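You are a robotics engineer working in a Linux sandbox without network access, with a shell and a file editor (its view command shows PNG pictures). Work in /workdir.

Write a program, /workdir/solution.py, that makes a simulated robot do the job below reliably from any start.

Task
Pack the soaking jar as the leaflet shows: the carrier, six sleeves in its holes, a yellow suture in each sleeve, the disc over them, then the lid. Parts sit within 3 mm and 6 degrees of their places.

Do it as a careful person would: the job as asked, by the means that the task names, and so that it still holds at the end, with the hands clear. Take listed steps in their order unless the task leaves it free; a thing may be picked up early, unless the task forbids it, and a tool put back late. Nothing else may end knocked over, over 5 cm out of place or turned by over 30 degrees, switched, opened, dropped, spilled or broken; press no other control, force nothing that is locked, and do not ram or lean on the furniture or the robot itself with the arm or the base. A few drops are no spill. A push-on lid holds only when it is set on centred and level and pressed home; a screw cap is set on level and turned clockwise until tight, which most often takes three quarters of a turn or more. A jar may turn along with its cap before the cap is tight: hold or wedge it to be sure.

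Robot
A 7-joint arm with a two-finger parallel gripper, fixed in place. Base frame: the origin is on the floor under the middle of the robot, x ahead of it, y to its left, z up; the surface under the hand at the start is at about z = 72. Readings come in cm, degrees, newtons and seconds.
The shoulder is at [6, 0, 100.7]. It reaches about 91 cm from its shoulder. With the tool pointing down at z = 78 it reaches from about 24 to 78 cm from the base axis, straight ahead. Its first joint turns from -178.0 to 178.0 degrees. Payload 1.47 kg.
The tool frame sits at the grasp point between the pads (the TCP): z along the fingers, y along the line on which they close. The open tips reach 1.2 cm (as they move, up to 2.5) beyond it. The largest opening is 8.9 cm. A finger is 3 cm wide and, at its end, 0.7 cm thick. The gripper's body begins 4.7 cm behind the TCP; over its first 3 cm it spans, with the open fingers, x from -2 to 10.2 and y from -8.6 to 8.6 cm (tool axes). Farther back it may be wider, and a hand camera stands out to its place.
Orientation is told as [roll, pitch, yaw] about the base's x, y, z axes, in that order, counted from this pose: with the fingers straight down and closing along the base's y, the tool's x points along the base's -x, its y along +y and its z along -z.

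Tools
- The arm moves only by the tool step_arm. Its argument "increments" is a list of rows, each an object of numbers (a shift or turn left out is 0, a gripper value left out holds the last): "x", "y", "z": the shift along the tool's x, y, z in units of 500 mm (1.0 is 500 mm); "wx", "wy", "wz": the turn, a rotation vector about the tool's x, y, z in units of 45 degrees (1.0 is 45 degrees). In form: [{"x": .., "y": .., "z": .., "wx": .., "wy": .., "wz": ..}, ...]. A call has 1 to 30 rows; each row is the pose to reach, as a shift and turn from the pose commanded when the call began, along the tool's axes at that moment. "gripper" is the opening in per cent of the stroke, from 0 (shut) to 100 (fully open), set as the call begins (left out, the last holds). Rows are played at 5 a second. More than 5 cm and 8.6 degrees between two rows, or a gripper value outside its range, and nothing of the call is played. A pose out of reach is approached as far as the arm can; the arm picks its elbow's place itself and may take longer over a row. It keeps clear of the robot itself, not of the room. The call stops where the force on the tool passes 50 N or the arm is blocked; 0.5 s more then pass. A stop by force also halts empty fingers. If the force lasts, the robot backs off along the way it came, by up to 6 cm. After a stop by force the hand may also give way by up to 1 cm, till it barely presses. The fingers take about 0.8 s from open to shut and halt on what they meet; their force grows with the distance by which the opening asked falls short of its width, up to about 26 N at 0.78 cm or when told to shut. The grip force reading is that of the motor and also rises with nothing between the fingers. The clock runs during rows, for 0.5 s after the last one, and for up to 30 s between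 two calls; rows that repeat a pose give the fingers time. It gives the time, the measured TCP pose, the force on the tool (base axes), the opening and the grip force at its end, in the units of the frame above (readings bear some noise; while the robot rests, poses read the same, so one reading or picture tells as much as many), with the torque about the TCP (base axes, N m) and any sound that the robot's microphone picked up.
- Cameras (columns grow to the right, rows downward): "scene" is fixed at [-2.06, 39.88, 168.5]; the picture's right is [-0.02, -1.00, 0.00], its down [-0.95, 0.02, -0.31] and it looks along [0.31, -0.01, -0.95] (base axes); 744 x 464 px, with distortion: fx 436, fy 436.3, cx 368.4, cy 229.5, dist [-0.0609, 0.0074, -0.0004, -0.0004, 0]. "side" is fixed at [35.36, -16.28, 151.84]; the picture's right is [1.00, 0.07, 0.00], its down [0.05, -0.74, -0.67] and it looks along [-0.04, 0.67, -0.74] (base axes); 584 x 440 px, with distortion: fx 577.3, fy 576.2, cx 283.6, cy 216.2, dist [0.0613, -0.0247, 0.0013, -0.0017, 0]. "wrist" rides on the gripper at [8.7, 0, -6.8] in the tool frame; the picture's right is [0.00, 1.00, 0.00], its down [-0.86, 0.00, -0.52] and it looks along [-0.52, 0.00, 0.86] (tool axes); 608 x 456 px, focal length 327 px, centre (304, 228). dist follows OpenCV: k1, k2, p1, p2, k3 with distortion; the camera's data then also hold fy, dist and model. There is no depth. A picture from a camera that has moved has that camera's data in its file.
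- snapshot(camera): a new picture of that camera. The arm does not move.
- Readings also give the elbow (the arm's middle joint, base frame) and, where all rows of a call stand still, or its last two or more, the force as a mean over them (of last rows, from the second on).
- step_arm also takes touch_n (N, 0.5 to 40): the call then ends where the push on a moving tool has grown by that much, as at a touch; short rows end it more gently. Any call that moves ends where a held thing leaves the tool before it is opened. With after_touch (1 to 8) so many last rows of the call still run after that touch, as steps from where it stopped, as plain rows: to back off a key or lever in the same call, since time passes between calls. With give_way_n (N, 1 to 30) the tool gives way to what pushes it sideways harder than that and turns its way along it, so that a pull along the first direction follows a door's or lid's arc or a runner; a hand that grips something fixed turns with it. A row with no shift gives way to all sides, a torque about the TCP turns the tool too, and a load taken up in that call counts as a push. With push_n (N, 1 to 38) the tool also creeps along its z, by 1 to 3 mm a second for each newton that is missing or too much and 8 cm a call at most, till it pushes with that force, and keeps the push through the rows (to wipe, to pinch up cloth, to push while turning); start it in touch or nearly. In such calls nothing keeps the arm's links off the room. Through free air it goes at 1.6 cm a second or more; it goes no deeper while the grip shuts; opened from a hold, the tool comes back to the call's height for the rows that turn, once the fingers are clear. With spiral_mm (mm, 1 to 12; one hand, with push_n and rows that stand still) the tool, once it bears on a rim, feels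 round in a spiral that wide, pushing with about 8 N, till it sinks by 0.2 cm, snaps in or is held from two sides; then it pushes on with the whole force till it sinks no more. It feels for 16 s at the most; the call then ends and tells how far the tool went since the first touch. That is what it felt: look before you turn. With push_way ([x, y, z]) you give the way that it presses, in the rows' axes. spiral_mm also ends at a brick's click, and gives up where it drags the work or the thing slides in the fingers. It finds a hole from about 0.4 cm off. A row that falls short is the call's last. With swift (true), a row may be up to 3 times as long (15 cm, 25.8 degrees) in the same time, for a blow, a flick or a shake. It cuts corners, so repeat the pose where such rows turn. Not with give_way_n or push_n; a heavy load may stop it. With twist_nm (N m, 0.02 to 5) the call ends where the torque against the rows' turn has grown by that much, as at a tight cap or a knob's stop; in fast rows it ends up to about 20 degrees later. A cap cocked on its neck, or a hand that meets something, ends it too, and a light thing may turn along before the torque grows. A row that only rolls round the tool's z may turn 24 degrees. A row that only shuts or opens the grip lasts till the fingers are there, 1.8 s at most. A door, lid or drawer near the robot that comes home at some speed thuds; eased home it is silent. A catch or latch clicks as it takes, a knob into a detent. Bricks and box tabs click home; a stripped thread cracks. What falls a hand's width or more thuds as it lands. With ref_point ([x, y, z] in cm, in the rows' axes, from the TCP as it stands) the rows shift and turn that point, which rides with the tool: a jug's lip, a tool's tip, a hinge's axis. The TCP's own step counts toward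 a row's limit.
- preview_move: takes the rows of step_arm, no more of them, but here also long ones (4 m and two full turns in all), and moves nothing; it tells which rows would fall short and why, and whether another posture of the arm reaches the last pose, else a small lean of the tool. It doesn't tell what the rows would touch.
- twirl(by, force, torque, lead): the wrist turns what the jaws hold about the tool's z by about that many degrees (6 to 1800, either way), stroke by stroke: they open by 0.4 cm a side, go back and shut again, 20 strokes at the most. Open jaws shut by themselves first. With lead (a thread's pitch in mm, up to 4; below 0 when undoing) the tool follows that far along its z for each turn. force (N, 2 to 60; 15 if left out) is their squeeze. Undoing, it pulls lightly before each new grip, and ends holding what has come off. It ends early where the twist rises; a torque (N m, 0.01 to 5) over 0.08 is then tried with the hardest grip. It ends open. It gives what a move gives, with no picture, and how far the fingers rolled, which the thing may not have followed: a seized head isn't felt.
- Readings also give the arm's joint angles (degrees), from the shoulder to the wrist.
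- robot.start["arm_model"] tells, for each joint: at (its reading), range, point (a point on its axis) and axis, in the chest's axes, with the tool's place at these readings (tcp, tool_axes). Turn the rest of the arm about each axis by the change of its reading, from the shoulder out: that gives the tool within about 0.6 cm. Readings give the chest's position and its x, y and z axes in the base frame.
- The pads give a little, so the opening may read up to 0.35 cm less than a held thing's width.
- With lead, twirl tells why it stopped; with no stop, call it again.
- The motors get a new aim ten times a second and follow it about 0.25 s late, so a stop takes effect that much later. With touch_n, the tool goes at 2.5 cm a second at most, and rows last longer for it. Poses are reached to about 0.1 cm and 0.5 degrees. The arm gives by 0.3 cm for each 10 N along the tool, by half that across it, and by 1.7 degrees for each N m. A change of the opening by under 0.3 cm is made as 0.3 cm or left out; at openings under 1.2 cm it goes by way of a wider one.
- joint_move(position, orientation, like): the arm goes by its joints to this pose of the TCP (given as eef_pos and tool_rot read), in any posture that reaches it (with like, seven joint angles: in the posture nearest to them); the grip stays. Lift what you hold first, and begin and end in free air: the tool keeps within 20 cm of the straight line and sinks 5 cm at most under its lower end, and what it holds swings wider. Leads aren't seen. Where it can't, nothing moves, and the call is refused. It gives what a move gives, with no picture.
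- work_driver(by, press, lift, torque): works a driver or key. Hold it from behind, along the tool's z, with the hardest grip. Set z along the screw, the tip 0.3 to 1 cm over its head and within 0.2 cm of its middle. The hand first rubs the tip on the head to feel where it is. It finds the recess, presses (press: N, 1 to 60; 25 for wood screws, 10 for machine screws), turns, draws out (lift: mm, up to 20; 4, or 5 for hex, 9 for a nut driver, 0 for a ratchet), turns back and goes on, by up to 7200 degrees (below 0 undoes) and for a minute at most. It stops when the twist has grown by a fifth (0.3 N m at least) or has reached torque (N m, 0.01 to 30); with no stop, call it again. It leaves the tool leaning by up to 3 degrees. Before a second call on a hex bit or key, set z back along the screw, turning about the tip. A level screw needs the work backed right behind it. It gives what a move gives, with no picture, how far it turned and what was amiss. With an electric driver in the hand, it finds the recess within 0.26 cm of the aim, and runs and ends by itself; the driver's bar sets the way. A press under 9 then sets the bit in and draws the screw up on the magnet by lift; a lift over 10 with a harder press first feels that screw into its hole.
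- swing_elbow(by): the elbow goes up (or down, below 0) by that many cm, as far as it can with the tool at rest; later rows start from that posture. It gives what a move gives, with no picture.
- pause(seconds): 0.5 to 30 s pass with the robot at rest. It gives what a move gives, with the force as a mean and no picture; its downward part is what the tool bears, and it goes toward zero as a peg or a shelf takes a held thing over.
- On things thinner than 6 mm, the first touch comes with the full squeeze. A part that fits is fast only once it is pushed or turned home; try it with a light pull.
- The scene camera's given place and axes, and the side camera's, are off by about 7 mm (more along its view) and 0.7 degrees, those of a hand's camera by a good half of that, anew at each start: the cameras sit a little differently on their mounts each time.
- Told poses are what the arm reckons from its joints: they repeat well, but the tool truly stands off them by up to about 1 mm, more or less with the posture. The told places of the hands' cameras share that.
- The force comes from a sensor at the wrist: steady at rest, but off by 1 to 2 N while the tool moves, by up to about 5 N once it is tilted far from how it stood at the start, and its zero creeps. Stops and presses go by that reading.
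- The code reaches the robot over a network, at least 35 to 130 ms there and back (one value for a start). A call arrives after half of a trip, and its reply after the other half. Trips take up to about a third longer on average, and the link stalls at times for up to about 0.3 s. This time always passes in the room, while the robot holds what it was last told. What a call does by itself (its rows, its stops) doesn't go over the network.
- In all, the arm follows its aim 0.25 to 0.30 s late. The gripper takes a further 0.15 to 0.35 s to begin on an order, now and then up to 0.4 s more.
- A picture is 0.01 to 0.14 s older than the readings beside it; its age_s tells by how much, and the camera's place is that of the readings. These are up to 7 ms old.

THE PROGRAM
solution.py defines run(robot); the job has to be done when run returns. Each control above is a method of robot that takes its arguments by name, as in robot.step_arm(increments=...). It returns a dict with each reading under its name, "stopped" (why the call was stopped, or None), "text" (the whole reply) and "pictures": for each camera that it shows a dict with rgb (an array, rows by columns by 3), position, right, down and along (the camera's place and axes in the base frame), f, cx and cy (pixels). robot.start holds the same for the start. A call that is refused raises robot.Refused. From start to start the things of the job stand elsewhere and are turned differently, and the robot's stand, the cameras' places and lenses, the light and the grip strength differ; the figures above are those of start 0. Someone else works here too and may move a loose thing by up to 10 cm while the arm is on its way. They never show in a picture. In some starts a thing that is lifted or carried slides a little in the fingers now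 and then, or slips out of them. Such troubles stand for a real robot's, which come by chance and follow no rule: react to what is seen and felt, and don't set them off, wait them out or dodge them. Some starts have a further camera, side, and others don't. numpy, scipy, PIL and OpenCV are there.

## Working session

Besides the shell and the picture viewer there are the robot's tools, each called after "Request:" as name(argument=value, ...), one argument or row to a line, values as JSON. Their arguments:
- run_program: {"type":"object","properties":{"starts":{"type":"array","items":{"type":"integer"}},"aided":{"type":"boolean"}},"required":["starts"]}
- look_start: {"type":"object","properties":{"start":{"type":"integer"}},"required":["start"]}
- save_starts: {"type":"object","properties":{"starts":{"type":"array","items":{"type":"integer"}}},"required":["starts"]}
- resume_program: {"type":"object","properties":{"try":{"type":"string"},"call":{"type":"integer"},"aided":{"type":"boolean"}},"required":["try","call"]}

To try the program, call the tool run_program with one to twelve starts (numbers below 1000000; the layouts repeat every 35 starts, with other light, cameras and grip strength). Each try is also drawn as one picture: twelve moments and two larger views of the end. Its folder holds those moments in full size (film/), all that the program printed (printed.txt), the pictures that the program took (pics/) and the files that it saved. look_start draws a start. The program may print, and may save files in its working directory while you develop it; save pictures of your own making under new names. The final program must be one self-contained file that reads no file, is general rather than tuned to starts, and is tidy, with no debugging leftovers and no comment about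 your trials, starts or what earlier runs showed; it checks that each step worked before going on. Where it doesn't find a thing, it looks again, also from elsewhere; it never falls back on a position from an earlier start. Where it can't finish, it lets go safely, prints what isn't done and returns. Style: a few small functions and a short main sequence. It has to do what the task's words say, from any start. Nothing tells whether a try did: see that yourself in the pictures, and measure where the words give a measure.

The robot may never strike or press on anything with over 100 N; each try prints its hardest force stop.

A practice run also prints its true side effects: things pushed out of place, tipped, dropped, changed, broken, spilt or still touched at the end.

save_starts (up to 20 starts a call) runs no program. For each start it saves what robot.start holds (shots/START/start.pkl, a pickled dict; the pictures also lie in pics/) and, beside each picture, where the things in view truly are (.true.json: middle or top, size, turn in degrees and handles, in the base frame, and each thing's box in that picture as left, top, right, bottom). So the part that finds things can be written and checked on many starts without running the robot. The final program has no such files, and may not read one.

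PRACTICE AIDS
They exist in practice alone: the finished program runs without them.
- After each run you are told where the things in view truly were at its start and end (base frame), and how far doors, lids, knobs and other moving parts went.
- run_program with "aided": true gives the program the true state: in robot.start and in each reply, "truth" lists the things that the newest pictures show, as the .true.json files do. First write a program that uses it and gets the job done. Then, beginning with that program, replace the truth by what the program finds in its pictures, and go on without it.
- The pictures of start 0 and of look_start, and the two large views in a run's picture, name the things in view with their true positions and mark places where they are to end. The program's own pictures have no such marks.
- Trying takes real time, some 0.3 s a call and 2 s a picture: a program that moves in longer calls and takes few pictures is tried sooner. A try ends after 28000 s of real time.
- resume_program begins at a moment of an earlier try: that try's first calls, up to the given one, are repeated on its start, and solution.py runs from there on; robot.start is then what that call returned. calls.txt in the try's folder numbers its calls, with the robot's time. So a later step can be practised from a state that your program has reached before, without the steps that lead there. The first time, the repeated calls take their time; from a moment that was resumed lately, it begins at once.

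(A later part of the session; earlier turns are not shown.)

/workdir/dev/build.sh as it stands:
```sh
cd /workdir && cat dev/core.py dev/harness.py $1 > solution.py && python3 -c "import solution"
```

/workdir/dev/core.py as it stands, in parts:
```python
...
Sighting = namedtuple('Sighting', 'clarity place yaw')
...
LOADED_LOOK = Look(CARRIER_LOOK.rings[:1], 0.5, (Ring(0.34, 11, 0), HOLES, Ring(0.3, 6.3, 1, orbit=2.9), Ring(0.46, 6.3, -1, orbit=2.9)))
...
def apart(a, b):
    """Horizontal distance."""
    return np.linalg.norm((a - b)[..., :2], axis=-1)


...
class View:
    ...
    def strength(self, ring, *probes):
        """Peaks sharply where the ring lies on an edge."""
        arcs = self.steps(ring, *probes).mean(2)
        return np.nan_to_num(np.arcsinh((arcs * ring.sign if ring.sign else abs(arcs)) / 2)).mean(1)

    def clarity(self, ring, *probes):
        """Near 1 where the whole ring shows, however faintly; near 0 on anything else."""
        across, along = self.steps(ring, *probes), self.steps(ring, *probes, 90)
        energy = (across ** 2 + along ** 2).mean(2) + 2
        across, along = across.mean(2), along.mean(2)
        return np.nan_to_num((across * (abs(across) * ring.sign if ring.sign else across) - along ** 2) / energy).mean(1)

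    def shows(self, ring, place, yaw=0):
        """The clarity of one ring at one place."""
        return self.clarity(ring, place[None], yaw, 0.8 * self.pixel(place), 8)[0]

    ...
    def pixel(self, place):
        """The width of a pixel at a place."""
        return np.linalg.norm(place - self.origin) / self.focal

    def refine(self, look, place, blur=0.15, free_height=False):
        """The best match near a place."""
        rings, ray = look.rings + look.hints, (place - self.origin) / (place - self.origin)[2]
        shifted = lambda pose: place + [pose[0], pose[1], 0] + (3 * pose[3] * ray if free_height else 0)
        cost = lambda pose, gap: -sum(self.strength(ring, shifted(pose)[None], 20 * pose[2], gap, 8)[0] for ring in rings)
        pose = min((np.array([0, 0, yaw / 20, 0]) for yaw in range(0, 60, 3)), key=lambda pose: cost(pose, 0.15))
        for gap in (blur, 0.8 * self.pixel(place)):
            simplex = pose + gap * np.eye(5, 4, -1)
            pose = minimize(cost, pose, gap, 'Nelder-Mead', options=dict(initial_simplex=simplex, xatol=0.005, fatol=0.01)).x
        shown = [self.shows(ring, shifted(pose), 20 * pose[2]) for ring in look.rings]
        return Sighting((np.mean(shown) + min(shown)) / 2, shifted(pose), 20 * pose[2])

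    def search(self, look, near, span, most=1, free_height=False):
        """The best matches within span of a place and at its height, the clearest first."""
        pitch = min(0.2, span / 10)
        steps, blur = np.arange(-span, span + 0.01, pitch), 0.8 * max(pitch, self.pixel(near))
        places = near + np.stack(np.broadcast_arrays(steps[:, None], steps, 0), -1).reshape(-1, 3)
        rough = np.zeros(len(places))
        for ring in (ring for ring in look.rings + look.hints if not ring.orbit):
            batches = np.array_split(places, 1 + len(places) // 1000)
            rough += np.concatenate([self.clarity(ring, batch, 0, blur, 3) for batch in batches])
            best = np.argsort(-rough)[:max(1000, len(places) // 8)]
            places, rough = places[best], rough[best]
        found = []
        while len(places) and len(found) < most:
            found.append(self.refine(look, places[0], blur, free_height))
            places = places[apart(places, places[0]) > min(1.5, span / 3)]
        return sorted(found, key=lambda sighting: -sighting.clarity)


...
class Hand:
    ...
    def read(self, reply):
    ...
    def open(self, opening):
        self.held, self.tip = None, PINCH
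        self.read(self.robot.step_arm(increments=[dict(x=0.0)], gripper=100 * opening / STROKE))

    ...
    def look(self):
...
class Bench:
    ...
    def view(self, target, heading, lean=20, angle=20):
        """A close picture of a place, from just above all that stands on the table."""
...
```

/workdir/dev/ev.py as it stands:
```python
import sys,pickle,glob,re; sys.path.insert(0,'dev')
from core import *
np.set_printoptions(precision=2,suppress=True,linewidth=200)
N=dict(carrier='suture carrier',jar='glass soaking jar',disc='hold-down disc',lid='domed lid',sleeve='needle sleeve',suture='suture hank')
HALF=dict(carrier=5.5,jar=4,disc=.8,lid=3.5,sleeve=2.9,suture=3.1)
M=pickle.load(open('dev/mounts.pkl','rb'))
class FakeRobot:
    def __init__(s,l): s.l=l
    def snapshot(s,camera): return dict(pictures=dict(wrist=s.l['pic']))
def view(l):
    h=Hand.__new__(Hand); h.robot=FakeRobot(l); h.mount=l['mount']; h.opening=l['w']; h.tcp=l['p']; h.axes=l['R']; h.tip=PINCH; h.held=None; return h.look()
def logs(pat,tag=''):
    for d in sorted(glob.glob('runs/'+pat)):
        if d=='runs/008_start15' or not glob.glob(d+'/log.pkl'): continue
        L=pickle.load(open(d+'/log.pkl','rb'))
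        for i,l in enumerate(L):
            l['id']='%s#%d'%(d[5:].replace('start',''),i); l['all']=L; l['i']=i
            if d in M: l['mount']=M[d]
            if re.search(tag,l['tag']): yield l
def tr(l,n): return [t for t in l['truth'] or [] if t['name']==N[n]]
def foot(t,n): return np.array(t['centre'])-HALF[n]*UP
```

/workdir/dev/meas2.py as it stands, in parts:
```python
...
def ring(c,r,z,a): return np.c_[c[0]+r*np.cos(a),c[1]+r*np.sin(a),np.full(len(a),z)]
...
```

```bash
cd /workdir && cat dev/t23.py dev/t25.py dev/t27.py; python3 dev/t23.py '022*' sleeve | head -100
```

```text
import sys; sys.path.insert(0,'dev')
from ev import *
for l in logs(sys.argv[1],'held '+sys.argv[2]):
    n=sys.argv[2]; at=l['p']+l['R']@l['tip']
    T=[t for t in tr(l,n) if np.linalg.norm(np.array(t['centre'])-at)<5]
    prev=[p for p in l['all'][:l['i']] if 'take '+n in p['tag']][-1]
    tk=[a for a in prev['notes'] if a[0]=='take'][0]; pl=[a for a in prev['notes'] if a[0]=='plan'][-1][1]; g=[a for a in prev['notes'] if a[0]=='gripped']
    T0=[t for t in tr(prev,n) if apart(np.array(t['centre']),tk[2][1])<1.2]
    A=attitude(pl[1],0); up=attitude(l['h'],pl[2])@l['R'].T
    d=(up@(np.array(T[0]['centre'])-at)-HALF[n]*UP)@attitude(l['h'],0)*[1,1,-1] if T else None
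    downs=[a for a in l['notes'] if a[0]=='down']
    print('%-11s'%l['id'],'lean %2d'%pl[2],'clar %.2f'%tk[2][0],'pick err',(tk[2][1]-foot(T0[0],n))@A if T0 else None,'tilt0',T0[0].get('tilt') if T0 else None,'| held',d,'tilt',T[0].get('tilt') if T else None,'w %.2f'%l['w'],'tries',len(downs),' '.join('%.1f'%a[3][2] for a in downs[:4]))
import sys; sys.path.insert(0,'dev')
from ev import *
for l in logs(sys.argv[1],'held suture'):
    ab=[a for a in l['notes'] if a[0]=='above']
    if not ab: continue
    goal=ab[0][4]; downs=[a for a in l['notes'] if a[0]=='down']
    S=min(tr(l,'sleeve'),key=lambda t:apart(np.array(t['centre']),goal)); C=tr(l,'carrier')[0]; j=[a for a in l['notes'] if a[0]=='jar'][-1]
    v=view(l); top=v.search(Look(SLEEVE_TOP,0),level(goal,73.1),.8)[0]
    print('%-10s'%l['id'],'goal-sleeve',(goal-S['centre'])[:2],'tilt',S.get('tilt'),'z %.1f'%S['centre'][2],'seen top-goal',(top.place-goal)[:2],'%.2f'%top.clarity,'car',(j[1][1]-C['centre'])[:2],'yaw %.1f'%((j[1][2]-C['yaw']+30)%60-30),'tries',len(downs),' '.join('%.1f'%a[3][2] for a in downs[:3]))
import pickle,numpy as np
np.set_printoptions(precision=2,suppress=True,linewidth=200)
D=pickle.load(open('dev/yaw.pkl','rb')); yaws=np.arange(-30,30,1.5); S=np.array([d[1] for d in D]); print(len(D),[(d[0],round(d[2],1)) for d in D if abs(d[2])>2])
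near=abs(yaws)<=1.6; far=abs(yaws)>5
for k,name in enumerate(('str .15','str fine','clar .15','clar fine')):
  for w in ((1,1,1,0,0,0,0),(1,1,0,0,0,0,0),(1,1,0,1,0,0,0),(1,1,1,0,0,1,0),(1,1,0,0,0,1,0),(1,1,0,1,0,1,0),(1,1,0,0,1,1,0)):
    s=np.einsum('nry,r->ny',S[:,k],w); m=(s[:,near].max(1)-s[:,far].max(1))/s.std(1)
    o=np.argsort(m); print(name,w,np.sort(m)[[0,1,2,5,20]],[D[i][0] for i in o[:3]])
022_12#18   lean 21 clar 0.99 pick err [-0.16  0.06  0.  ] tilt0 0 | held [0.1  0.04 0.04] tilt 1 w 0.87 tries 3 0.7 0.7 0.0
022_12#21   lean 21 clar 0.99 pick err [-0.07  0.18  0.  ] tilt0 0 | held [0.15 0.07 0.06] tilt 1 w 0.87 tries 1 0.0
022_12#24   lean 21 clar 0.99 pick err [-0.07 -0.15  0.  ] tilt0 0 | held [ 0.08 -0.    0.06] tilt 1 w 0.87 tries 1 0.0
022_12#27   lean 21 clar 0.99 pick err [-0.04 -0.18  0.  ] tilt0 0 | held [0.22 0.04 0.06] tilt 1 w 0.87 tries 1 0.0
022_12#30   lean 21 clar 0.99 pick err [-0.1  -0.17  0.  ] tilt0 0 | held [ 0.01 -0.03  0.05] tilt 1 w 0.84 tries 1 -0.0
022_12#33   lean 18 clar 0.99 pick err [-0.08 -0.16  0.  ] tilt0 0 | held [ 0.23 -0.04  0.08] tilt 2 w 0.84 tries 1 0.1
022_14#18   lean 21 clar 0.99 pick err [-0.03 -0.    0.  ] tilt0 0 | held [-0.13  0.09  0.07] tilt 1 w 0.87 tries 1 0.0
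022_14#21   lean 21 clar 0.99 pick err [0.05 0.01 0.  ] tilt0 0 | held [-0.01  0.03  0.14] tilt 1 w 0.84 tries 1 0.1
022_14#24   lean 21 clar 0.92 pick err [ 0.02 -0.07  0.  ] tilt0 0 | held [0.05 0.02 0.04] tilt 2 w 0.84 tries 1 0.0
022_14#27   lean 18 clar 0.95 pick err [0.02 0.02 0.  ] tilt0 0 | held [-0.04  0.01  0.01] tilt 2 w 0.81 tries 1 -0.0
022_14#30   lean 42 clar 0.96 pick err [-0.02 -0.01  0.  ] tilt0 0 | held [-0.02  0.05  0.03] tilt 22 w 0.87 tries 1 0.0
022_14#33   lean 33 clar 0.99 pick err [0.03 0.09 0.  ] tilt0 0 | held [0.01 0.05 0.1 ] tilt 13 w 0.87 tries 1 0.4
022_18#18   lean 24 clar 0.98 pick err [0.17 0.03 0.  ] tilt0 0 | held [-0.16  0.09 -0.01] tilt 4 w 0.88 tries 11 0.6 0.8 0.6 0.9
022_18#21   lean 21 clar 0.99 pick err [-0.05 -0.17  0.  ] tilt0 0 | held [-0.06  0.01  0.03] tilt 1 w 0.88 tries 3 0.8 0.8 -0.0
022_18#24   lean 21 clar 0.98 pick err [-0.04  0.19  0.  ] tilt0 0 | held [-0.03  0.02 -0.02] tilt 1 w 0.88 tries 2 0.5 -0.0
022_18#27   lean 21 clar 0.99 pick err [-0.09  0.16  0.  ] tilt0 0 | held [-0.04 -0.13  0.06] tilt 1 w 0.88 tries 1 -0.0
022_18#30   lean 21 clar 0.99 pick err [-0.02 -0.21  0.  ] tilt0 0 | held [ 0.15 -0.01 -0.02] tilt 1 w 0.88 tries 1 0.1
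022_18#33   lean 21 clar 0.97 pick err [0.12 0.12 0.  ] tilt0 0 | held [-0.01 -0.12  0.04] tilt 1 w 0.88 tries 1 -0.0
022_22#18   lean 21 clar 0.99 pick err [-0.06  0.12  0.  ] tilt0 0 | held [ 0.02 -0.01 -0.01] tilt 1 w 0.87 tries 1 -0.0
022_22#21   lean 21 clar 0.99 pick err [-0.11  0.06  0.  ] tilt0 0 | held [ 0.06 -0.1   0.04] tilt 1 w 0.87 tries 1 0.0
022_22#24   lean 21 clar 0.99 pick err [-0.12  0.04  0.  ] tilt0 0 | held [ 0.12  0.02 -0.03] tilt 1 w 0.87 tries 1 0.0
022_22#27   lean 21 clar 0.98 pick err [-0.08 -0.07  0.  ] tilt0 0 | held [0.11 0.03 0.02] tilt 1 w 0.87 tries 1 0.1
022_22#30   lean 21 clar 0.99 pick err [-0.05 -0.05  0.  ] tilt0 0 | held [0.11 0.02 0.14] tilt 1 w 0.84 tries 1 0.0
022_22#33   lean 18 clar 0.99 pick err [-0.07 -0.02  0.  ] tilt0 0 | held [ 0.1   0.02 -0.03] tilt 2 w 0.87 tries 1 -0.0
022_23#18   lean 21 clar 0.99 pick err [-0.05  0.14  0.  ] tilt0 0 | held [ 0.01 -0.01  0.06] tilt 1 w 0.87 tries 1 -0.0
022_23#21   lean 21 clar 1.00 pick err [-0.08  0.05  0.  ] tilt0 0 | held [ 0.07  0.04 -0.  ] tilt 1 w 0.84 tries 1 -0.1
022_23#24   lean 21 clar 0.99 pick err [-0.06  0.05  0.  ] tilt0 0 | held [ 0.16 -0.04  0.06] tilt 1 w 0.84 tries 1 0.0
022_23#27   lean 21 clar 1.00 pick err [-0.2   0.08  0.  ] tilt0 0 | held [ 0.08 -0.05 -0.02] tilt 1 w 0.84 tries 1 -0.0
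022_23#30   lean 18 clar 0.99 pick err [0.06 0.17 0.  ] tilt0 0 | held [0.01 0.01 0.08] tilt 2 w 0.84 tries 1 -0.1
022_23#33   lean 42 clar 1.00 pick err [-0.1   0.06  0.  ] tilt0 0 | held [ 0.15 -0.03  0.07] tilt 22 w 0.84 tries 1 -0.0
022_26#18   lean 21 clar 0.99 pick err [-0.   -0.11  0.  ] tilt0 0 | held [ 0.01  0.11 -0.01] tilt 2 w 0.89 tries 1 -0.0
022_26#21   lean 21 clar 0.99 pick err [-0.06 -0.09  0.  ] tilt0 0 | held [ 0.01  0.09 -0.  ] tilt 1 w 0.89 tries 1 -0.0
022_26#24   lean 21 clar 0.99 pick err [ 0.03 -0.09  0.  ] tilt0 0 | held [-0.03 -0.03  0.02] tilt 1 w 0.89 tries 1 0.0
022_26#27   lean 21 clar 0.99 pick err [0.01 0.   0.  ] tilt0 0 | held [-0.03 -0.01  0.02] tilt 1 w 0.89 tries 1 0.0
022_26#30   lean 21 clar 0.99 pick err [0.1  0.07 0.  ] tilt0 0 | held [-0.06  0.    0.03] tilt 1 w 0.84 tries 1 0.0
022_26#33   lean 42 clar 0.99 pick err [-0.01 -0.    0.  ] tilt0 0 | held [-0.1  -0.03  0.03] tilt 22 w 0.79 tries 1 0.0
022_27#18   lean 21 clar 0.99 pick err [-0.05  0.05  0.  ] tilt0 0 | held [ 0.07 -0.05  0.05] tilt 1 w 0.88 tries 1 -0.0
022_27#21   lean 21 clar 0.99 pick err [-0.08  0.05  0.  ] tilt0 0 | held [0.09 0.02 0.01] tilt 1 w 0.88 tries 1 0.0
022_27#24   lean 21 clar 0.99 pick err [-0.04  0.04  0.  ] tilt0 0 | held [-0.07  0.04  0.05] tilt 1 w 0.88 tries 1 0.0
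022_27#27   lean 21 clar 0.99 pick err [0.02 0.03 0.  ] tilt0 0 | held [-0.03 -0.01  0.07] tilt 1 w 0.88 tries 1 0.1
022_27#30   lean 18 clar 0.99 pick err [-0.09  0.03  0.  ] tilt0 0 | held [-0.14  0.02  0.03] tilt 1 w 0.84 tries 1 -0.0
022_27#33   lean 33 clar 0.99 pick err [-0.05 -0.01  0.  ] tilt0 0 | held [0.07 0.05 0.02] tilt 13 w 0.84 tries 1 0.0
022_28#18   lean 21 clar 0.98 pick err [-0.09  0.06  0.  ] tilt0 0 | held [ 0.04 -0.09  0.01] tilt 1 w 0.84 tries 1 -0.0
022_28#21   lean 21 clar 0.98 pick err [-0.05 -0.03  0.  ] tilt0 0 | held [ 0.14 -0.06 -0.01] tilt 1 w 0.88 tries 1 -0.1
022_28#24   lean 21 clar 0.99 pick err [ 0.   -0.06  0.  ] tilt0 0 | held [ 0.06 -0.05  0.04] tilt 2 w 0.88 tries 1 -0.0
022_28#27   lean 42 clar 0.99 pick err [ 0.05 -0.01  0.  ] tilt0 0 | held [-0.05  0.04 -0.02] tilt 22 w 0.84 tries 1 0.0
022_28#30   lean 21 clar 0.99 pick err [0.04 0.06 0.  ] tilt0 0 | held [-0.18  0.01  0.02] tilt 1 w 0.88 tries 1 0.0
022_28#33   lean 18 clar 0.99 pick err [-0.    0.02  0.  ] tilt0 0 | held [-0.1  -0.07 -0.02] tilt 2 w 0.88 tries 1 -0.1
022_29#18   lean 24 clar 0.99 pick err [-0.   -0.02  0.  ] tilt0 0 | held [0.03 0.07 0.1 ] tilt 4 w 0.88 tries 1 -0.0
022_29#21   lean 21 clar 0.99 pick err [ 0.01 -0.02  0.  ] tilt0 0 | held [0.12 0.03 0.11] tilt 1 w 0.84 tries 1 -0.1
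022_29#24   lean 21 clar 0.99 pick err [-0.07 -0.06  0.  ] tilt0 0 | held [ 0.01 -0.    0.06] tilt 1 w 0.88 tries 1 -0.0
022_29#27   lean 42 clar 0.99 pick err [-0.02 -0.    0.  ] tilt0 0 | held [-0.03 -0.05  0.06] tilt 22 w 0.88 tries 1 -0.0
022_29#30   lean 42 clar 0.99 pick err [-0.02 -0.02  0.  ] tilt0 0 | held [0.04 0.1  0.04] tilt 22 w 0.88 tries 1 -0.0
022_29#33   lean 33 clar 0.99 pick err [-0.04 -0.02  0.  ] tilt0 0 | held [0.04 0.05 0.07] tilt 13 w 0.84 tries 1 0.0
022_32#18   lean 21 clar 0.98 pick err [ 0.03 -0.03  0.  ] tilt0 0 | held [-0.09  0.03 -0.01] tilt 1 w 0.87 tries 3 0.5 0.7 0.0
022_32#21   lean 21 clar 0.98 pick err [0.04 0.02 0.  ] tilt0 0 | held [-0.04  0.05  0.02] tilt 1 w 0.87 tries 1 -0.0
022_32#24   lean 21 clar 0.98 pick err [ 0.1  -0.03  0.  ] tilt0 0 | held [-0.24 -0.02  0.14] tilt 0 w 0.87 tries 1 -0.0
022_32#27   lean 42 clar 0.98 pick err [ 0.08 -0.    0.  ] tilt0 0 | held [-0.12 -0.03 -0.  ] tilt 22 w 0.81 tries 1 -0.0
022_32#30   lean 42 clar 0.98 pick err [0.09 0.04 0.  ] tilt0 0 | held [-0.09 -0.02  0.04] tilt 22 w 0.84 tries 2 0.5 0.1
022_32#33   lean 33 clar 0.98 pick err [0.11 0.08 0.  ] tilt0 0 | held [-0.04  0.02  0.01] tilt 13 w 0.84 tries 5 0.6 0.7 0.6 0.8
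022_33#18   lean 21 clar 0.99 pick err [ 0.08 -0.    0.  ] tilt0 0 | held [-0.01 -0.    0.04] tilt 1 w 0.89 tries 1 -0.1
022_33#21   lean 18 clar 0.99 pick err [ 0.08 -0.07  0.  ] tilt0 0 | held [-0.09  0.04  0.02] tilt 2 w 0.89 tries 1 -0.0
022_33#24   lean 21 clar 0.99 pick err [ 0.12 -0.    0.  ] tilt0 0 | held [-0.12 -0.05 -0.03] tilt 1 w 0.89 tries 1 -0.0
022_33#27   lean 21 clar 0.99 pick err [0.04 0.1  0.  ] tilt0 0 | held [-0.04 -0.03  0.06] tilt 1 w 0.89 tries 1 -0.1
022_33#30   lean 21 clar 0.99 pick err [0.12 0.01 0.  ] tilt0 0 | held [-0.13 -0.03  0.07] tilt 1 w 0.89 tries 1 0.0
022_33#33   lean 18 clar 0.99 pick err [0.06 0.07 0.  ] tilt0 0 | held [-0.07  0.04  0.05] tilt 2 w 0.82 tries 1 0.0
022_34#18   lean 21 clar 0.99 pick err [0.03 0.05 0.  ] tilt0 0 | held [-0.08 -0.12  0.04] tilt 1 w 0.90 tries 1 -0.1
022_34#21   lean 21 clar 0.99 pick err [0.04 0.04 0.  ] tilt0 0 | held [ 0.03 -0.06  0.01] tilt 1 w 0.90 tries 1 0.0
022_34#24   lean 21 clar 0.99 pick err [-0.04  0.1   0.  ] tilt0 0 | held [ 0.13 -0.12 -0.02] tilt 1 w 0.86 tries 1 0.0
022_34#27   lean 21 clar 0.99 pick err [-0.15  0.08  0.  ] tilt0 0 | held [ 0.01 -0.1  -0.01] tilt 1 w 0.90 tries 3 0.5 0.7 -0.0
022_34#30   lean 42 clar 0.99 pick err [-0.17  0.09  0.  ] tilt0 0 | held [-0.01 -0.05 -0.06] tilt 22 w 0.90 tries 3 0.8 0.8 0.0
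022_34#33   lean 42 clar 0.99 pick err [-0.14  0.09  0.  ] tilt0 0 | held [ 0.17 -0.04 -0.03] tilt 22 w 0.90 tries 1 0.0
```

```bash
cd /workdir && cp dev/core.py dev/core_v5.py && python3 - <<'E'
s=open('dev/core.py').read()
old=s[s.index("    def refine(self, look, place"):s.index("    def search(self, look, near")]
new='''    def refine(self, look, place, blur=0.15, free_height=False):
        """The best match near a place."""
        rings, ray = look.rings + look.hints, (place - self.origin) / (place - self.origin)[2]
        orbits, fine, pose = [ring for ring in rings if ring.orbit], 0.8 * self.pixel(place), np.zeros(4)
        shifted = lambda pose: place + [pose[0], pose[1], 0] + (3 * pose[3] * ray if free_height else 0)
        cost = lambda pose, gap: -sum(self.strength(ring, shifted(pose)[None], 20 * pose[2], gap, 8)[0] for ring in rings)
        for gap in (blur, fine, fine) if orbits else (blur, fine):
            match = lambda yaw: sum(self.clarity(ring, shifted(pose)[None], yaw, gap, 8)[0] for ring in orbits)
            pose[2] = max(np.arange(0, 60, 1.5), key=match) / 20
            simplex = pose + gap * np.eye(5, 4, -1)
            pose = minimize(cost, pose, gap, 'Nelder-Mead', options=dict(initial_simplex=simplex, xatol=0.005, fatol=0.01)).x
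        shown = [self.shows(ring, shifted(pose), 20 * pose[2]) for ring in look.rings]
        return Sighting((np.mean(shown) + min(shown)) / 2, shifted(pose), 20 * pose[2])

'''
open('dev/core.py','w').write(s.replace(old,new))
E
cat dev/t26.py; cat > dev/t28.py <<'E'
import sys; sys.path.insert(0,'dev')
from ev import *
import time
R=[]; t0=time.time()
for l in logs(sys.argv[1],'jar'):
    js=[a for a in l['notes'] if a[0]=='jar']
    C=tr(l,'carrier'); J=tr(l,'jar')
    if not js or not C or not J or apart(np.array(C[0]['centre']),np.array(J[0]['centre']))>.6 or C[0]['centre'][2]>78.3: continue
    j=js[-1]; C=C[0]
    if abs(j[1][1][2]-72.6)>.01 or apart(j[1][1],np.array(C['centre']))>1: continue
    D=[d for d in tr(l,'disc') if apart(np.array(d['centre']),j[1][1])<1.5 and d['centre'][2]<81.5]
    if D: continue
    v=view(l); place=j[1][1]-j[2]
    s=v.search(LOADED_LOOK,place,1.5,3)[0]
    e=(s.yaw-C['yaw']+30)%60-30; e0=(j[1][2]-C['yaw']+30)%60-30
    R.append((e,e0,apart(s.place,np.array(C['centre'])),apart(j[1][1],np.array(C['centre'])),s.clarity))
    if abs(e)>1.8 or abs(e0)>1.8: print(l['id'],np.array(R[-1]))
R=np.array(R); print(len(R),'rms',np.sqrt((R**2).mean(0)),'max',abs(R).max(0),'minclar',R[:,4].min(),time.time()-t0)
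E
(python3 dev/t28.py '022*' > /tmp/a.txt 2>&1 &  python3 dev/t28.py '01[5-9]*' > /tmp/b.txt 2>&1; wait); cat /tmp/a.txt /tmp/b.txt
```

```text
import sys; sys.path.insert(0,'dev')
from ev import *
D=[]
yaws=np.arange(-30,30,1.5)
R=[HOLES,Ring(0.3,6.3,1,orbit=2.9),Ring(0.46,6.3,-1,orbit=2.9),Ring(0.46,6.3,0,orbit=2.9),Ring(0.46,6.3,1,orbit=2.9),Ring(0.22,6.6,-1,'yellow',orbit=2.9),Ring(0.3,6.3,0,orbit=2.9)]
for pat in ('015*','022*'):
  for l in logs(pat,'jar'):
    j=[a for a in l['notes'] if a[0]=='jar']
    C=tr(l,'carrier')
    if not j or not C or abs(C[0]['centre'][2]-78.1)>.3 or abs(j[-1][1][1][2]-72.6)>.1 or j[-1][1][0]<.5: continue
    v=view(l); p=j[-1][1][1]; g=0.8*v.pixel(p)
    if 'held' in l['tag']:
        n=[a for a in l['notes'] if a[0]=='held'][0][1]
        if n not in('sleeve','suture'): continue
    S=np.array([[[v.strength(r,p[None],C[0]['yaw']+y,gap,8)[0] for y in yaws] for r in R] for gap in (.15,g)]+[[[v.clarity(r,p[None],C[0]['yaw']+y,gap,8)[0] for y in yaws] for r in R] for gap in (.15,g)])
    D.append((l['id'],S,(j[-1][1][2]-C[0]['yaw']+30)%60-30))
pickle.dump(D,open('dev/yaw.pkl','wb'))
022_26#42 [  0.96 -13.36   0.11   0.1    0.98]
022_29#36 [  0.14 -13.71   0.04   0.03   0.97]
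022_32#42 [-0.1  14.04  0.14  0.15  0.99]
294 rms [0.45 1.46 0.13 0.13 0.98] max [ 1.51 14.04  0.31  0.31  0.99] minclar 0.8410418033599854 313.94107365608215
015_24#44 [ -1.45 -14.78   0.13   0.12   0.98]
287 rms [0.44 0.97 0.11 0.11 0.98] max [ 1.45 14.78  0.3   0.3   1.  ] minclar 0.8433162569999695 299.8759686946869
```

```bash
cd /workdir && grep -h "down suture" runs/022*/out.txt runs/015*/out.txt runs/017*/out.txt | awk '{print}' | python3 -c "
import sys,re,collections
c=collections.Counter()
for l in sys.stdin:
    m=re.search(r'\[(.*)\]',l); z=float(m.group(1).split()[2]); c[round(z*5)/5]+=1
print(sorted(c.items()))"; grep -n "suture" runs/022_start14/out.txt | sed -n 1,200p | cut -c1-170 | tail -75
```

```text
[(-0.2, 2), (0.0, 130), (0.2, 1), (0.4, 3), (0.6, 11), (0.8, 52), (1.0, 4), (1.2, 1), (1.4, 4), (1.6, 3), (2.2, 1), (2.4, 4), (3.0, 5), (3.8, 14), (4.6, 1)]
16:  54.4 #13 c31 survey suture [0.44 0.43 0.4  0.4  0.37 0.36 0.36 0.26]
95: 320.5 #35 c165 take suture <0.38 [59.65 21.52 72.6 ] 0.9> [-0.06  0.11  0.  ]
96: 320.5 #35 c165 EVENT not there suture <0.38 [59.65 21.52 72.6 ] 0.9>
98: 325.6 #36 c167 take suture <0.96 [43.49 36.32 72.6 ] -0.3> [ 0.07 -0.23  0.  ]
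100: 341.3 #36 c173 at suture None [-0.01  0.07 -0.  ]
101: 342.5 #36 c174 gripped suture 0.45
102: 348.0 #37 c177 held suture 0 0.45
104: 353.3 #37 c179 above suture None [ 0.03 -0.    4.66] [40.89 64.5  75.1 ]
105: 357.5 #37 c180 down suture False [-0.01  0.06 -0.01] 0.45
107: 362.1 #38 c184 done suture 5
109: 365.6 #39 c186 take suture <0.97 [39.52 40.9  72.6 ] -1.4> [ 0.01 -0.07  0.  ]
111: 374.3 #39 c190 at suture None [ 0. -0. -0.]
112: 375.8 #39 c191 gripped suture 0.45
113: 381.4 #40 c194 held suture 0 0.45
115: 387.9 #40 c197 above suture None [ 0.01 -0.03  4.63] [37.98 64.55 75.1 ]
116: 392.2 #40 c198 down suture False [-0.04  0.06  0.06] 0.45
118: 396.7 #41 c202 done suture 4
120: 399.8 #42 c204 take suture <0.98 [35.52 45.44 72.6 ] -0.3> [-0.06 -0.    0.  ]
122: 410.0 #42 c209 at suture None [-0.01  0.01 -0.05]
123: 411.3 #42 c210 gripped suture 0.45
125: 412.7 #42 c211 EVENT slip suture [35.55 45.37 79.87]
127: 414.6 #43 c213 done suture 4
129: 418.3 #44 c215 take suture <0.98 [45.56 34.2  72.6 ] -0.4> [0.06 0.07 0.  ]
131: 427.2 #44 c219 at suture None [-0.01 -0.02 -0.04]
132: 428.5 #44 c220 gripped suture 0.48
133: 434.0 #45 c223 held suture 0 0.45
135: 442.0 #45 c227 above suture None [-0.07  0.01  4.71] [42.28 61.91 75.1 ]
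136: 446.2 #45 c228 down suture False [ 0.07  0.01 -0.01] 0.45
138: 450.7 #46 c232 done suture 3
140: 455.2 #47 c234 take suture <0.96 [37.5  43.18 72.6 ] -0.4> [-0.03 -0.    0.  ]
142: 467.5 #47 c239 at suture None [ 0.04  0.01 -0.01]
143: 468.9 #47 c240 gripped suture 0.45
144: 476.5 #48 c243 held suture 0 0.45
146: 481.9 #48 c245 above suture None [-0.01 -0.04  4.71] [36.53 62.07 75.1 ]
147: 486.1 #48 c246 down suture False [-0.01  0.07  0.02] 0.45
149: 490.6 #49 c250 done suture 2
151: 494.4 #50 c252 take suture <0.98 [41.51 38.73 72.6 ] -1.3> [ 0.03 -0.03  0.  ]
153: 503.4 #50 c256 at suture None [-0.03  0.   -0.05]
154: 504.9 #50 c257 gripped suture 0.48
155: 509.4 #51 c260 held suture 0 0.48
157: 514.8 #51 c262 above suture None [-0.01 -0.02  4.71] [40.84 59.47 75.1 ]
158: 519.0 #51 c263 down suture False [-0.02  0.03  0.02] 0.48
160: 523.8 #52 c267 done suture 1
162: 528.4 #53 c269 take suture <0.28 [62.63 18.59 72.6 ] 0.1> [ 0.14 -0.08  0.  ]
163: 528.4 #53 c269 EVENT not there suture <0.28 [62.63 18.59 72.6 ] 0.1>
165: 532.2 #54 c271 take suture <0.73 [35.78 45.09 72.6 ] -0.4> [ 0.11 -0.04  0.  ]
167: 542.0 #54 c276 at suture None [-0.04  0.02 -0.02]
168: 543.2 #54 c277 gripped suture 0.45
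169: 548.1 #55 c280 held suture 0 0.45
171: 555.7 #55 c284 above suture None [-0.02 -0.01  4.65] [37.89 59.56 75.1 ]
172: 557.5 #55 c285 down suture True [0.03 0.01 3.81] 0.45
173: 557.5 #55 c285 EVENT blocked suture [0.03 0.01 3.81]
174: 560.0 #55 c287 above suture None [0.15 0.26 4.81] [37.89 59.56 75.1 ]
175: 562.9 #55 c288 down suture True [0.14 0.28 2.23] 0.45
177: 567.0 #56 c292 done suture 1
178: 580.7 #60 c301 survey suture [0.48 0.32]
180: 590.4 #61 c303 take suture <0.32 [59.71 21.51 72.6 ] 1.3> [-0.58  0.67  0.  ]
181: 590.4 #61 c303 EVENT not there suture <0.32 [59.71 21.51 72.6 ] 1.3>
183: 593.4 #62 c305 take suture <0.31 [62.63 18.57 72.6 ] -0.4> [ 0.14 -0.1   0.  ]
184: 593.4 #62 c305 EVENT not there suture <0.31 [62.63 18.57 72.6 ] -0.4>
189: 618.2 #67 c318 survey suture [0.49 0.29 0.26]
191: 627.4 #68 c320 take suture <0.31 [59.73 21.35 72.6 ] 0.3> [-0.52  0.57  0.  ]
192: 627.4 #68 c320 EVENT not there suture <0.31 [59.73 21.35 72.6 ] 0.3>
194: 633.9 #69 c322 take suture <0.32 [62.65 18.56 72.6 ] 1.2> [ 0.25 -0.04  0.  ]
195: 633.9 #69 c322 EVENT not there suture <0.32 [62.65 18.56 72.6 ] 1.2>
197: 636.3 #70 c324 take suture <0.37 [61.56 23.37 72.6 ] 1.7> [-0.52  0.77  0.  ]
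198: 636.3 #70 c324 EVENT not there suture <0.37 [61.56 23.37 72.6 ] 1.7>
199: 648.4 #74 c333 survey suture []
```

```bash
cd /workdir && for f in runs/022*/out.txt runs/015*/out.txt runs/017*/out.txt; do python3 - $f <<'E'
import sys,re
f=sys.argv[1]; cur=[]; 
for l in open(f):
    if 'held suture' in l: cur=[l.split()[1]]
    if 'down suture' in l: cur.append(re.search(r'\[(.*)\]',l).group(1).split()[2])
    if 'done suture' in l and cur:
        if len(cur)>2 or (len(cur)==2 and abs(float(cur[1]))>.3): print(f[5:-8],' '.join(cur),'| left',l.split()[-1])
        cur=[]
E
done; python3 dev/t23.py '022*' suture | awk '{print}' | cut -c1-190 | grep -v "tries 1 "
```

```text
022_start14 #55 3.81 2.23 | left 1
022_start18 #48 3.86 0.03 | left 1
022_start27 #48 3.86 -0.01 | left 1
022_start28 #39 3.82 0.87 -0.03 | left 4
022_start28 #48 3.84 0.01 | left 1
022_start28 #52 3.86 -0.01 | left 0
022_start29 #37 0.85 0.76 0.71 0.69 0.61 0.58 0.54 0.52 4.53 0.49 0.46 0.4 | left 6
022_start32 #42 0.9 0.91 0.91 0.91 0.91 0.9 3.84 0.9 0.9 0.88 0.9 0.9 0.02 | left 3
022_start33 #45 3.83 0.03 | left 2
022_start33 #49 3.8 -0.02 | left 1
015_start14 #51 2.43 0.08 | left 1
015_start22 #46 3.04 3.03 2.43 3.05 2.43 3.04 3.02 2.31 -0.03 | left 2
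022_14#55   lean 33 clar 0.73 pick err [-0.12  0.07  0.  ] tilt0 5 | held [0.21 0.01 0.05] tilt 10 w 0.45 tries 2 3.8 2.2
022_18#48   lean 21 clar 0.92 pick err [0.11 0.19 0.  ] tilt0 3 | held [-0.04  0.06 -0.01] tilt 3 w 0.44 tries 2 3.9 0.0
022_26#42   lean 21 clar 0.94 pick err [ 0.08 -0.01  0.  ] tilt0 2 | held [-0.16  0.06 -0.03] tilt 2 w 0.43 tries 13 0.9 0.9 0.9 0.9
022_26#43   lean 21 clar 0.94 pick err [ 0.08 -0.01  0.  ] tilt0 2 | held [-0.33  0.05  0.03] tilt 5 w 0.43 tries 13 0.8 3.8 0.8 0.8
022_26#44   lean 21 clar 0.94 pick err [ 0.08 -0.01  0.  ] tilt0 2 | held [-0.53 -0.    0.1 ] tilt 10 w 0.43 tries 22 0.8 0.8 0.8 0.7
022_27#48   lean 18 clar 0.97 pick err [0.02 0.06 0.  ] tilt0 2 | held [-0.14 -0.03 -0.02] tilt 0 w 0.45 tries 2 3.9 -0.0
022_28#39   lean 21 clar 0.90 pick err [-0.11  0.06  0.  ] tilt0 2 | held [ 0.23 -0.11  0.09] tilt 1 w 0.44 tries 3 3.8 0.9 -0.0
022_28#48   lean 21 clar 0.93 pick err [ 0.02 -0.02  0.  ] tilt0 2 | held [-0.19 -0.02  0.  ] tilt 3 w 0.44 tries 2 3.8 0.0
022_28#52   lean 18 clar 0.92 pick err [ 0.07 -0.01  0.  ] tilt0 2 | held [-0.18  0.04  0.01] tilt 0 w 0.44 tries 2 3.9 -0.0
022_29#36   lean 24 clar 0.97 pick err [-0.02 -0.08  0.  ] tilt0 2 | held [-0.12  0.09 -0.05] tilt 4 w 0.45 tries 13 0.9 0.9 0.9 3.8
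022_29#37   lean 24 clar 0.97 pick err [-0.02 -0.08  0.  ] tilt0 2 | held [-0.36  0.1   0.05] tilt 11 w 0.45 tries 12 0.9 0.8 0.7 0.7
022_32#42   lean 21 clar 0.95 pick err [ 0.07 -0.02  0.  ] tilt0 2 | held [-0.03 -0.06 -0.03] tilt 3 w 0.45 tries 13 0.9 0.9 0.9 0.9
022_33#45   lean 21 clar 0.93 pick err [0.08 0.09 0.  ] tilt0 2 | held [-0.06 -0.05  0.06] tilt 4 w 0.43 tries 2 3.8 0.0
022_33#49   lean 21 clar 0.94 pick err [0.03 0.05 0.  ] tilt0 3 | held [-0.1  -0.01 -0.04] tilt 3 w 0.43 tries 2 3.8 -0.0
```

```bash
cd /workdir && sed -n 1,75p runs/022_start18/out.txt | cut -c1-200 | grep -v blocked; grep -c "" /dev/null; grep -h "jar gone" runs/0{15,17,22}*/out.txt | wc -l; grep "jar gone\|not there [cdl]" runs/0{15,17,22}*/out.txt | cut -c1-140
```

```text
   2.3 #-1 c1 straighten 0.20 1.60
  12.8 #3 c9 survey carrier [0.98]
  18.0 #4 c11 calibrate <0.68 [20.03 63.   71.96] 26.9>
  21.5 #5 c13 calibrate <0.98 [19.7  62.9  72.01] 24.3>
  24.4 #6 c15 calibrate <0.97 [19.51 63.16 71.96] 24.5>
  29.0 #7 c17 calibrate <0.84 [19.7  63.82 72.06] 24.8>
  32.3 #8 c19 calibrate <0.98 [19.9  63.8  71.98] 24.4>
  35.7 #9 c21 calibrate <0.98 [20.25 63.57 71.97] 24.6>
  35.7 #9 c21 mount [ 0.34  0.25 -0.04  0.57  0.32 -0.34] 0.14
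  44.6 #9 c23 EVENT travel True -104.90 [ 0.24  0.13 -0.19]
  48.3 #9 c24 straighten -104.90 16.00
  57.4 #13 c32 survey carrier [0.99]
  57.4 #13 c32 survey lid [0.9]
  57.4 #13 c32 survey disc [0.43]
  57.4 #13 c32 survey jar [0.77]
  57.4 #13 c32 survey sleeve [0.82 0.82 0.79 0.77 0.76 0.75]
  57.4 #13 c32 survey suture [0.42 0.42 0.36 0.33 0.32 0.32 0.22]
  57.4 #13 c32 plan [ 0.48 77.76 21.  ]
  79.7 #14 c34 take carrier <0.97 [19.86 63.41 72.  ] 24.9> [ 0.08 -0.07  0.  ]
  79.7 #14 c34 plan [ 0.48 77.67 21.  ]
  89.7 #14 c40 at carrier None [ 0.04  0.04 -0.03]
  91.1 #14 c41 gripped carrier 0.81
  96.0 #15 c44 held carrier <0.49 [34.5  39.25 81.48] 31.3> [ 0.07  0.   -0.07] 0.81
  96.0 #15 c44 jar <0.62 [35.67 49.54 72.  ] 3.5> [ 0.07 -0.01  0.  ] [0.72 0.87 0.52 0.76]
  99.6 #15 c46 above carrier None [-0.04 -0.01  8.36] [35.67 49.54 72.6 ]
 107.4 #15 c48 down carrier True [ 0.1  -0.04  0.03] 0.81
 111.5 #16 c52 done carrier <0.98 [35.79 49.53 72.6 ] 31.3> [ 0.13 -0.01  0.  ] [ 0.98  0.61  0.91 -0.17 -0.11] <0.31 [35.4  49.44 72.  ] 0.6>
 111.5 #16 c52 plan [ 0.28 67.55 21.  ]
 114.6 #17 c54 take sleeve <0.98 [19.83 44.16 72.6 ] -0.5> [-0.07 -0.09  0.  ]
 114.6 #17 c54 plan [  0.25 122.6   24.  ]
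 124.4 #17 c58 at sleeve None [ 0.03 -0.02 -0.01]
 125.8 #17 c59 gripped sleeve 0.88
 132.1 #18 c62 held sleeve -0.14 0.88
 132.1 #18 c62 jar <0.99 [35.73 49.64 72.6 ] 31.2> [-0.06  0.11  0.  ] [ 0.99  0.75  0.97 -0.07 -0.23]
 138.4 #18 c64 above sleeve None [-0.02 -0.    1.86] [38.21 51.14 75.1 ]
 140.4 #18 c65 down sleeve True [0.02 0.01 0.56] 0.88
 142.9 #18 c67 above sleeve None [0.14 0.1  1.74] [38.21 51.14 75.1 ]
 144.6 #18 c68 down sleeve True [0.21 0.08 0.76] 0.88
 147.1 #18 c70 above sleeve None [-0.14 -0.1   1.8 ] [38.21 51.14 75.1 ]
 149.1 #18 c71 down sleeve True [-0.16 -0.06  0.56] 0.88
 154.1 #18 c75 above sleeve None [-0.01  0.19  1.81] [38.21 51.14 75.1 ]
 155.8 #18 c76 down sleeve True [0.03 0.15 0.86] 0.88
 160.8 #18 c80 above sleeve None [-0.01 -0.16  1.75] [38.21 51.14 75.1 ]
 162.5 #18 c81 down sleeve True [ 0.05 -0.22  0.77] 0.88
 165.0 #18 c83 above sleeve None [-0.11  0.12  1.81] [38.21 51.14 75.1 ]
 166.8 #18 c84 down sleeve True [-0.18  0.08  0.64] 0.88
 169.3 #18 c86 above sleeve None [ 0.15 -0.1   1.75] [38.21 51.14 75.1 ]
 170.9 #18 c87 down sleeve True [ 0.14 -0.03  0.77] 0.88
 173.4 #18 c89 above sleeve None [0.3  0.17 1.8 ] [38.21 51.14 75.1 ]
 175.1 #18 c90 down sleeve True [0.25 0.13 0.87] 0.88
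 179.0 #18 c93 above sleeve None [-0.3  -0.2   1.79] [38.21 51.14 75.1 ]
 180.8 #18 c94 down sleeve True [-0.29 -0.1   0.66] 0.88
 185.8 #18 c98 above sleeve None [0.01 0.34 1.8 ] [38.21 51.14 75.1 ]
 187.5 #18 c99 down sleeve True [0.   0.34 0.92] 0.88
 191.3 #18 c102 above sleeve None [ 0.01 -0.36  1.81] [38.21 51.14 75.1 ]
 193.7 #18 c103 down sleeve False [-0.05 -0.39 -0.02] 0.88
 198.2 #19 c107 jar <0.99 [35.65 49.44 72.6 ] 30.0> [-0.08 -0.2   0.  ] [ 0.99  0.7   0.87 -0.03 -0.01]
 198.2 #19 c107 done sleeve 5
 198.2 #19 c107 plan [ 0.45 -4.49 21.  ]
 201.5 #20 c109 take sleeve <0.99 [18.06 46.67 72.6 ] 0.7> [-0.01 -0.07  0.  ]
 201.5 #20 c109 plan [ 0.45 -4.49 21.  ]
 212.4 #20 c115 at sleeve None [ 0.05 -0.06 -0.03]
 213.9 #20 c116 gripped sleeve 0.88
 220.0 #21 c119 held sleeve 0.10 0.88
 220.0 #21 c119 jar <0.99 [35.64 49.49 72.6 ] 30.7> [-0.01  0.06  0.  ] [ 0.99  0.63  0.85  0.1  -0.12]
0
0
runs/015_start11/out.txt: 589.7 #56 c309 EVENT not there lid <0.87 [55.52 40.9  72.  ] 0.1>
runs/015_start12/out.txt: 622.5 #56 c326 EVENT not there lid <0.96 [53.92 30.23 72.  ] -1.1>
runs/015_start24/out.txt: 653.5 #56 c351 EVENT not there lid <0.85 [52.01 47.18 72.  ] 1.3>
runs/022_start22/out.txt: 606.3 #53 c292 EVENT not there disc <0.90 [24.64 76.   72.  ] 11.1>
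runs/022_start23/out.txt: 647.0 #59 c334 EVENT not there lid <0.78 [49.96 48.75 72.  ] 2.8>
```

```bash
cd /workdir && for f in runs/015_start11 runs/015_start12 runs/015_start24 runs/022_start22 runs/022_start23; do echo == $f; grep -B6 -A9 "not there [dl]" $f/out.txt | cut -c1-170; done
```

```text
== runs/015_start11
 571.9 #55 c299 centre <0.76 [40.3  58.02 72.  ] 0.0> [0.06 0.02 0.6 ]
 571.9 #55 c299 plan [ 0.49 54.54 21.  ]
 575.5 #56 c301 take lid <0.87 [55.52 40.9  72.  ] 0.1> [0.   0.02 0.  ]
 575.5 #56 c301 plan [ 0.49 54.55 21.  ]
 586.8 #56 c307 at lid None [ 0.03 -0.07 -0.09]
 588.2 #56 c308 gripped lid 0.00
 589.7 #56 c309 EVENT not there lid <0.87 [55.52 40.9  72.  ] 0.1>
 599.6 #59 c316 survey lid [0.79]
 599.6 #59 c316 plan [ 0.49 68.51 21.  ]
 605.7 #60 c318 take lid <0.87 [47.76 47.07 72.  ] 0.3> [ 0.1  -0.03  0.  ]
 605.7 #60 c318 plan [ 0.49 68.42 21.  ]
 613.6 #60 c322 at lid None [0.03 0.03 0.05]
 615.0 #60 c323 gripped lid 2.35
 619.3 #61 c326 held lid <0.25 [34.79 48.65 84.91] 0.1> [-0.28  0.01 -0.13] 2.35
 619.3 #61 c326 jar <0.71 [40.31 58.05 80.  ] 18.8> [-0.05  0.01  0.  ] [0.65 0.78 0.9  0.5  0.75]
 619.3 #61 c326 rim <0.56 [40.26 58.   72.  ] -0.6> [-0.05 -0.05  0.  ]
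== runs/015_start12
 605.9 #55 c316 centre <0.79 [41.65 48.39 72.  ] 0.6> [0.09 0.09 0.6 ]
 605.9 #55 c316 plan [ 0.48 67.33 21.  ]
 609.3 #56 c318 take lid <0.96 [53.92 30.23 72.  ] -1.1> [ 0.14 -0.    0.  ]
 609.3 #56 c318 plan [ 0.48 67.25 21.  ]
 619.7 #56 c324 at lid None [-0.01 -0.06 -0.03]
 621.1 #56 c325 gripped lid 0.00
 622.5 #56 c326 EVENT not there lid <0.96 [53.92 30.23 72.  ] -1.1>
 632.1 #59 c333 survey lid []
 638.2 #61 c337 survey lid []
 648.5 #63 c341 survey lid []
== runs/015_start24
 636.7 #55 c341 centre <0.69 [44.89 64.9  72.  ] 0.6> [-0.    0.03  0.6 ]
 636.7 #55 c341 plan [ 0.5 45.7 21. ]
 639.9 #56 c343 take lid <0.85 [52.01 47.18 72.  ] 1.3> [-0.04 -0.01  0.  ]
 639.9 #56 c343 plan [ 0.5  45.72 21.  ]
 650.7 #56 c349 at lid None [0.02 0.05 0.03]
 652.1 #56 c350 gripped lid 0.00
 653.5 #56 c351 EVENT not there lid <0.85 [52.01 47.18 72.  ] 1.3>
 663.0 #59 c358 survey lid [0.76]
 663.0 #59 c358 plan [ 0.5  43.74 21.  ]
 669.4 #60 c360 take lid <0.85 [60.27 51.93 72.  ] -15.0> [ 0.01 -0.    0.  ]
 669.4 #60 c360 plan [ 0.5  43.73 21.  ]
 679.7 #60 c366 at lid None [-0.09  0.03  0.01]
 680.9 #60 c367 gripped lid 2.37
 685.8 #61 c370 held lid <0.38 [39.54 55.96 84.71] -2.7> [0.06 0.01 0.15] 2.37
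 685.8 #61 c370 jar <0.78 [44.9  64.95 80.  ] 22.5> [0.01 0.02 0.  ] [0.71 0.87 0.95 0.45 0.55]
 685.8 #61 c370 rim <0.38 [44.91 64.9  72.  ] -0.3> [ 0.01 -0.05  0.  ]
== runs/022_start22
 586.1 #52 c283 done suture 0
 586.1 #52 c283 plan [ 0.46 76.25 24.  ]
 591.4 #53 c285 take disc <0.90 [24.64 76.   72.  ] 11.1> [0.09 0.16 0.  ]
 591.4 #53 c285 plan [ 0.46 76.22 24.  ]
 603.2 #53 c290 at disc None [-0.01  0.03 -0.01]
 604.8 #53 c291 gripped disc 0.00
 606.3 #53 c292 EVENT not there disc <0.90 [24.64 76.   72.  ] 11.1>
 615.6 #54 c296 straighten 57.60 19.80
 623.3 #57 c302 survey disc [0.5]
 623.3 #57 c302 plan [ 0.37 70.27 33.  ]
 632.4 #57 c303 straighten 49.10 -2.50
 635.4 #58 c305 take disc <0.91 [33.73 77.16 72.  ] 18.1> [0.12 0.17 0.  ]
 635.4 #58 c305 plan [ 0.35 70.23 33.  ]
 648.3 #58 c311 at disc None [-0.01 -0.1   0.06]
 649.7 #58 c312 gripped disc 2.16
 655.1 #59 c315 held disc <0.36 [32.37 48.78 84.9 ] 52.3> [ 0.04 -0.04 -0.06] 2.16
== runs/022_start23
 629.5 #58 c324 centre <0.48 [27.43 62.94 72.  ] 0.5> [ 0.06 -0.    0.6 ]
 629.5 #58 c324 plan [ 0.5  48.02 21.  ]
 633.0 #59 c326 take lid <0.78 [49.96 48.75 72.  ] 2.8> [0.13 0.04 0.  ]
 633.0 #59 c326 plan [ 0.5  47.95 21.  ]
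 643.8 #59 c332 at lid None [ 0.04  0.07 -0.  ]
 645.4 #59 c333 gripped lid 0.00
 647.0 #59 c334 EVENT not there lid <0.78 [49.96 48.75 72.  ] 2.8>
 660.2 #63 c343 survey lid [0.73]
 660.2 #63 c343 plan [ 0.5  48.34 21.  ]
 668.5 #63 c344 straighten 53.00 -0.20
 671.9 #64 c346 take lid <0.84 [53.09 52.88 72.  ] 2.7> [0.1  0.06 0.  ]
 671.9 #64 c346 plan [ 0.5  48.32 21.  ]
 680.0 #64 c350 at lid None [ 0.01 -0.03 -0.01]
 681.2 #64 c351 gripped lid 2.41
 686.5 #65 c354 held lid <0.30 [24.07 52.95 84.97] 1.2> [-0.1   0.03 -0.19] 2.41
 686.5 #65 c354 jar <0.64 [27.48 62.99 80.  ] 20.8> [-0.01  0.05  0.  ] [0.58 0.61 0.89 0.53 0.91]
```

```bash
cd /workdir && for p in sleeve carrier disc lid; do echo $p; grep -h "down $p" runs/022*/out.txt runs/015*/out.txt runs/017*/out.txt | python3 -c "
import sys,re,collections
c=collections.Counter()
for l in sys.stdin:
    m=re.search(r'\[(.*)\]',l); z=float(m.group(1).split()[2]); c[round(z,1),'True' in l]+=1
print(sorted(c.items()))"; done; grep -A3 "down sleeve True \[.* 0\.[1-4][0-9]*\]" runs/0{15,17,22}*/out.txt | cut -c1-150
```

```text
sleeve
[((-0.1, False), 19), ((0.0, False), 107), ((0.1, False), 17), ((0.4, True), 1), ((0.5, True), 3), ((0.6, True), 7), ((0.7, True), 7), ((0.8, True), 12), ((0.9, True), 4)]
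carrier
[((0.0, True), 19), ((0.1, True), 4), ((0.4, True), 1)]
disc
[((-0.1, True), 3), ((-0.0, True), 12), ((0.1, True), 1), ((0.2, True), 1), ((3.4, True), 3), ((3.5, True), 1), ((3.6, True), 3)]
lid
[((-0.1, True), 1), ((-0.0, True), 12), ((0.1, True), 3), ((0.8, True), 2)]
runs/022_start14/out.txt: 311.5 #33 c159 down sleeve True [-0.    0.04  0.39] 0.87
runs/022_start14/out.txt- 315.8 #34 c163 jar <0.98 [39.35 62.02 72.6 ] -1.3> [-0.01  0.01  0.  ] [0.98 0.96 0.24 0.68 0.77]
runs/022_start14/out.txt- 315.8 #34 c163 done sleeve 0
runs/022_start14/out.txt- 315.8 #34 c163 plan [ 0.48 56.73 21.  ]
--
runs/022_start34/out.txt: 240.5 #27 c123 down sleeve True [-0.03 -0.01  0.45] 0.90
runs/022_start34/out.txt- 240.5 #27 c123 EVENT blocked sleeve [-0.03 -0.01  0.45]
runs/022_start34/out.txt- 242.9 #27 c125 above sleeve None [ 0.21 -0.02  1.71] [34.97 67.45 75.1 ]
runs/022_start34/out.txt- 244.6 #27 c126 down sleeve True [ 0.21 -0.04  0.73] 0.90
```

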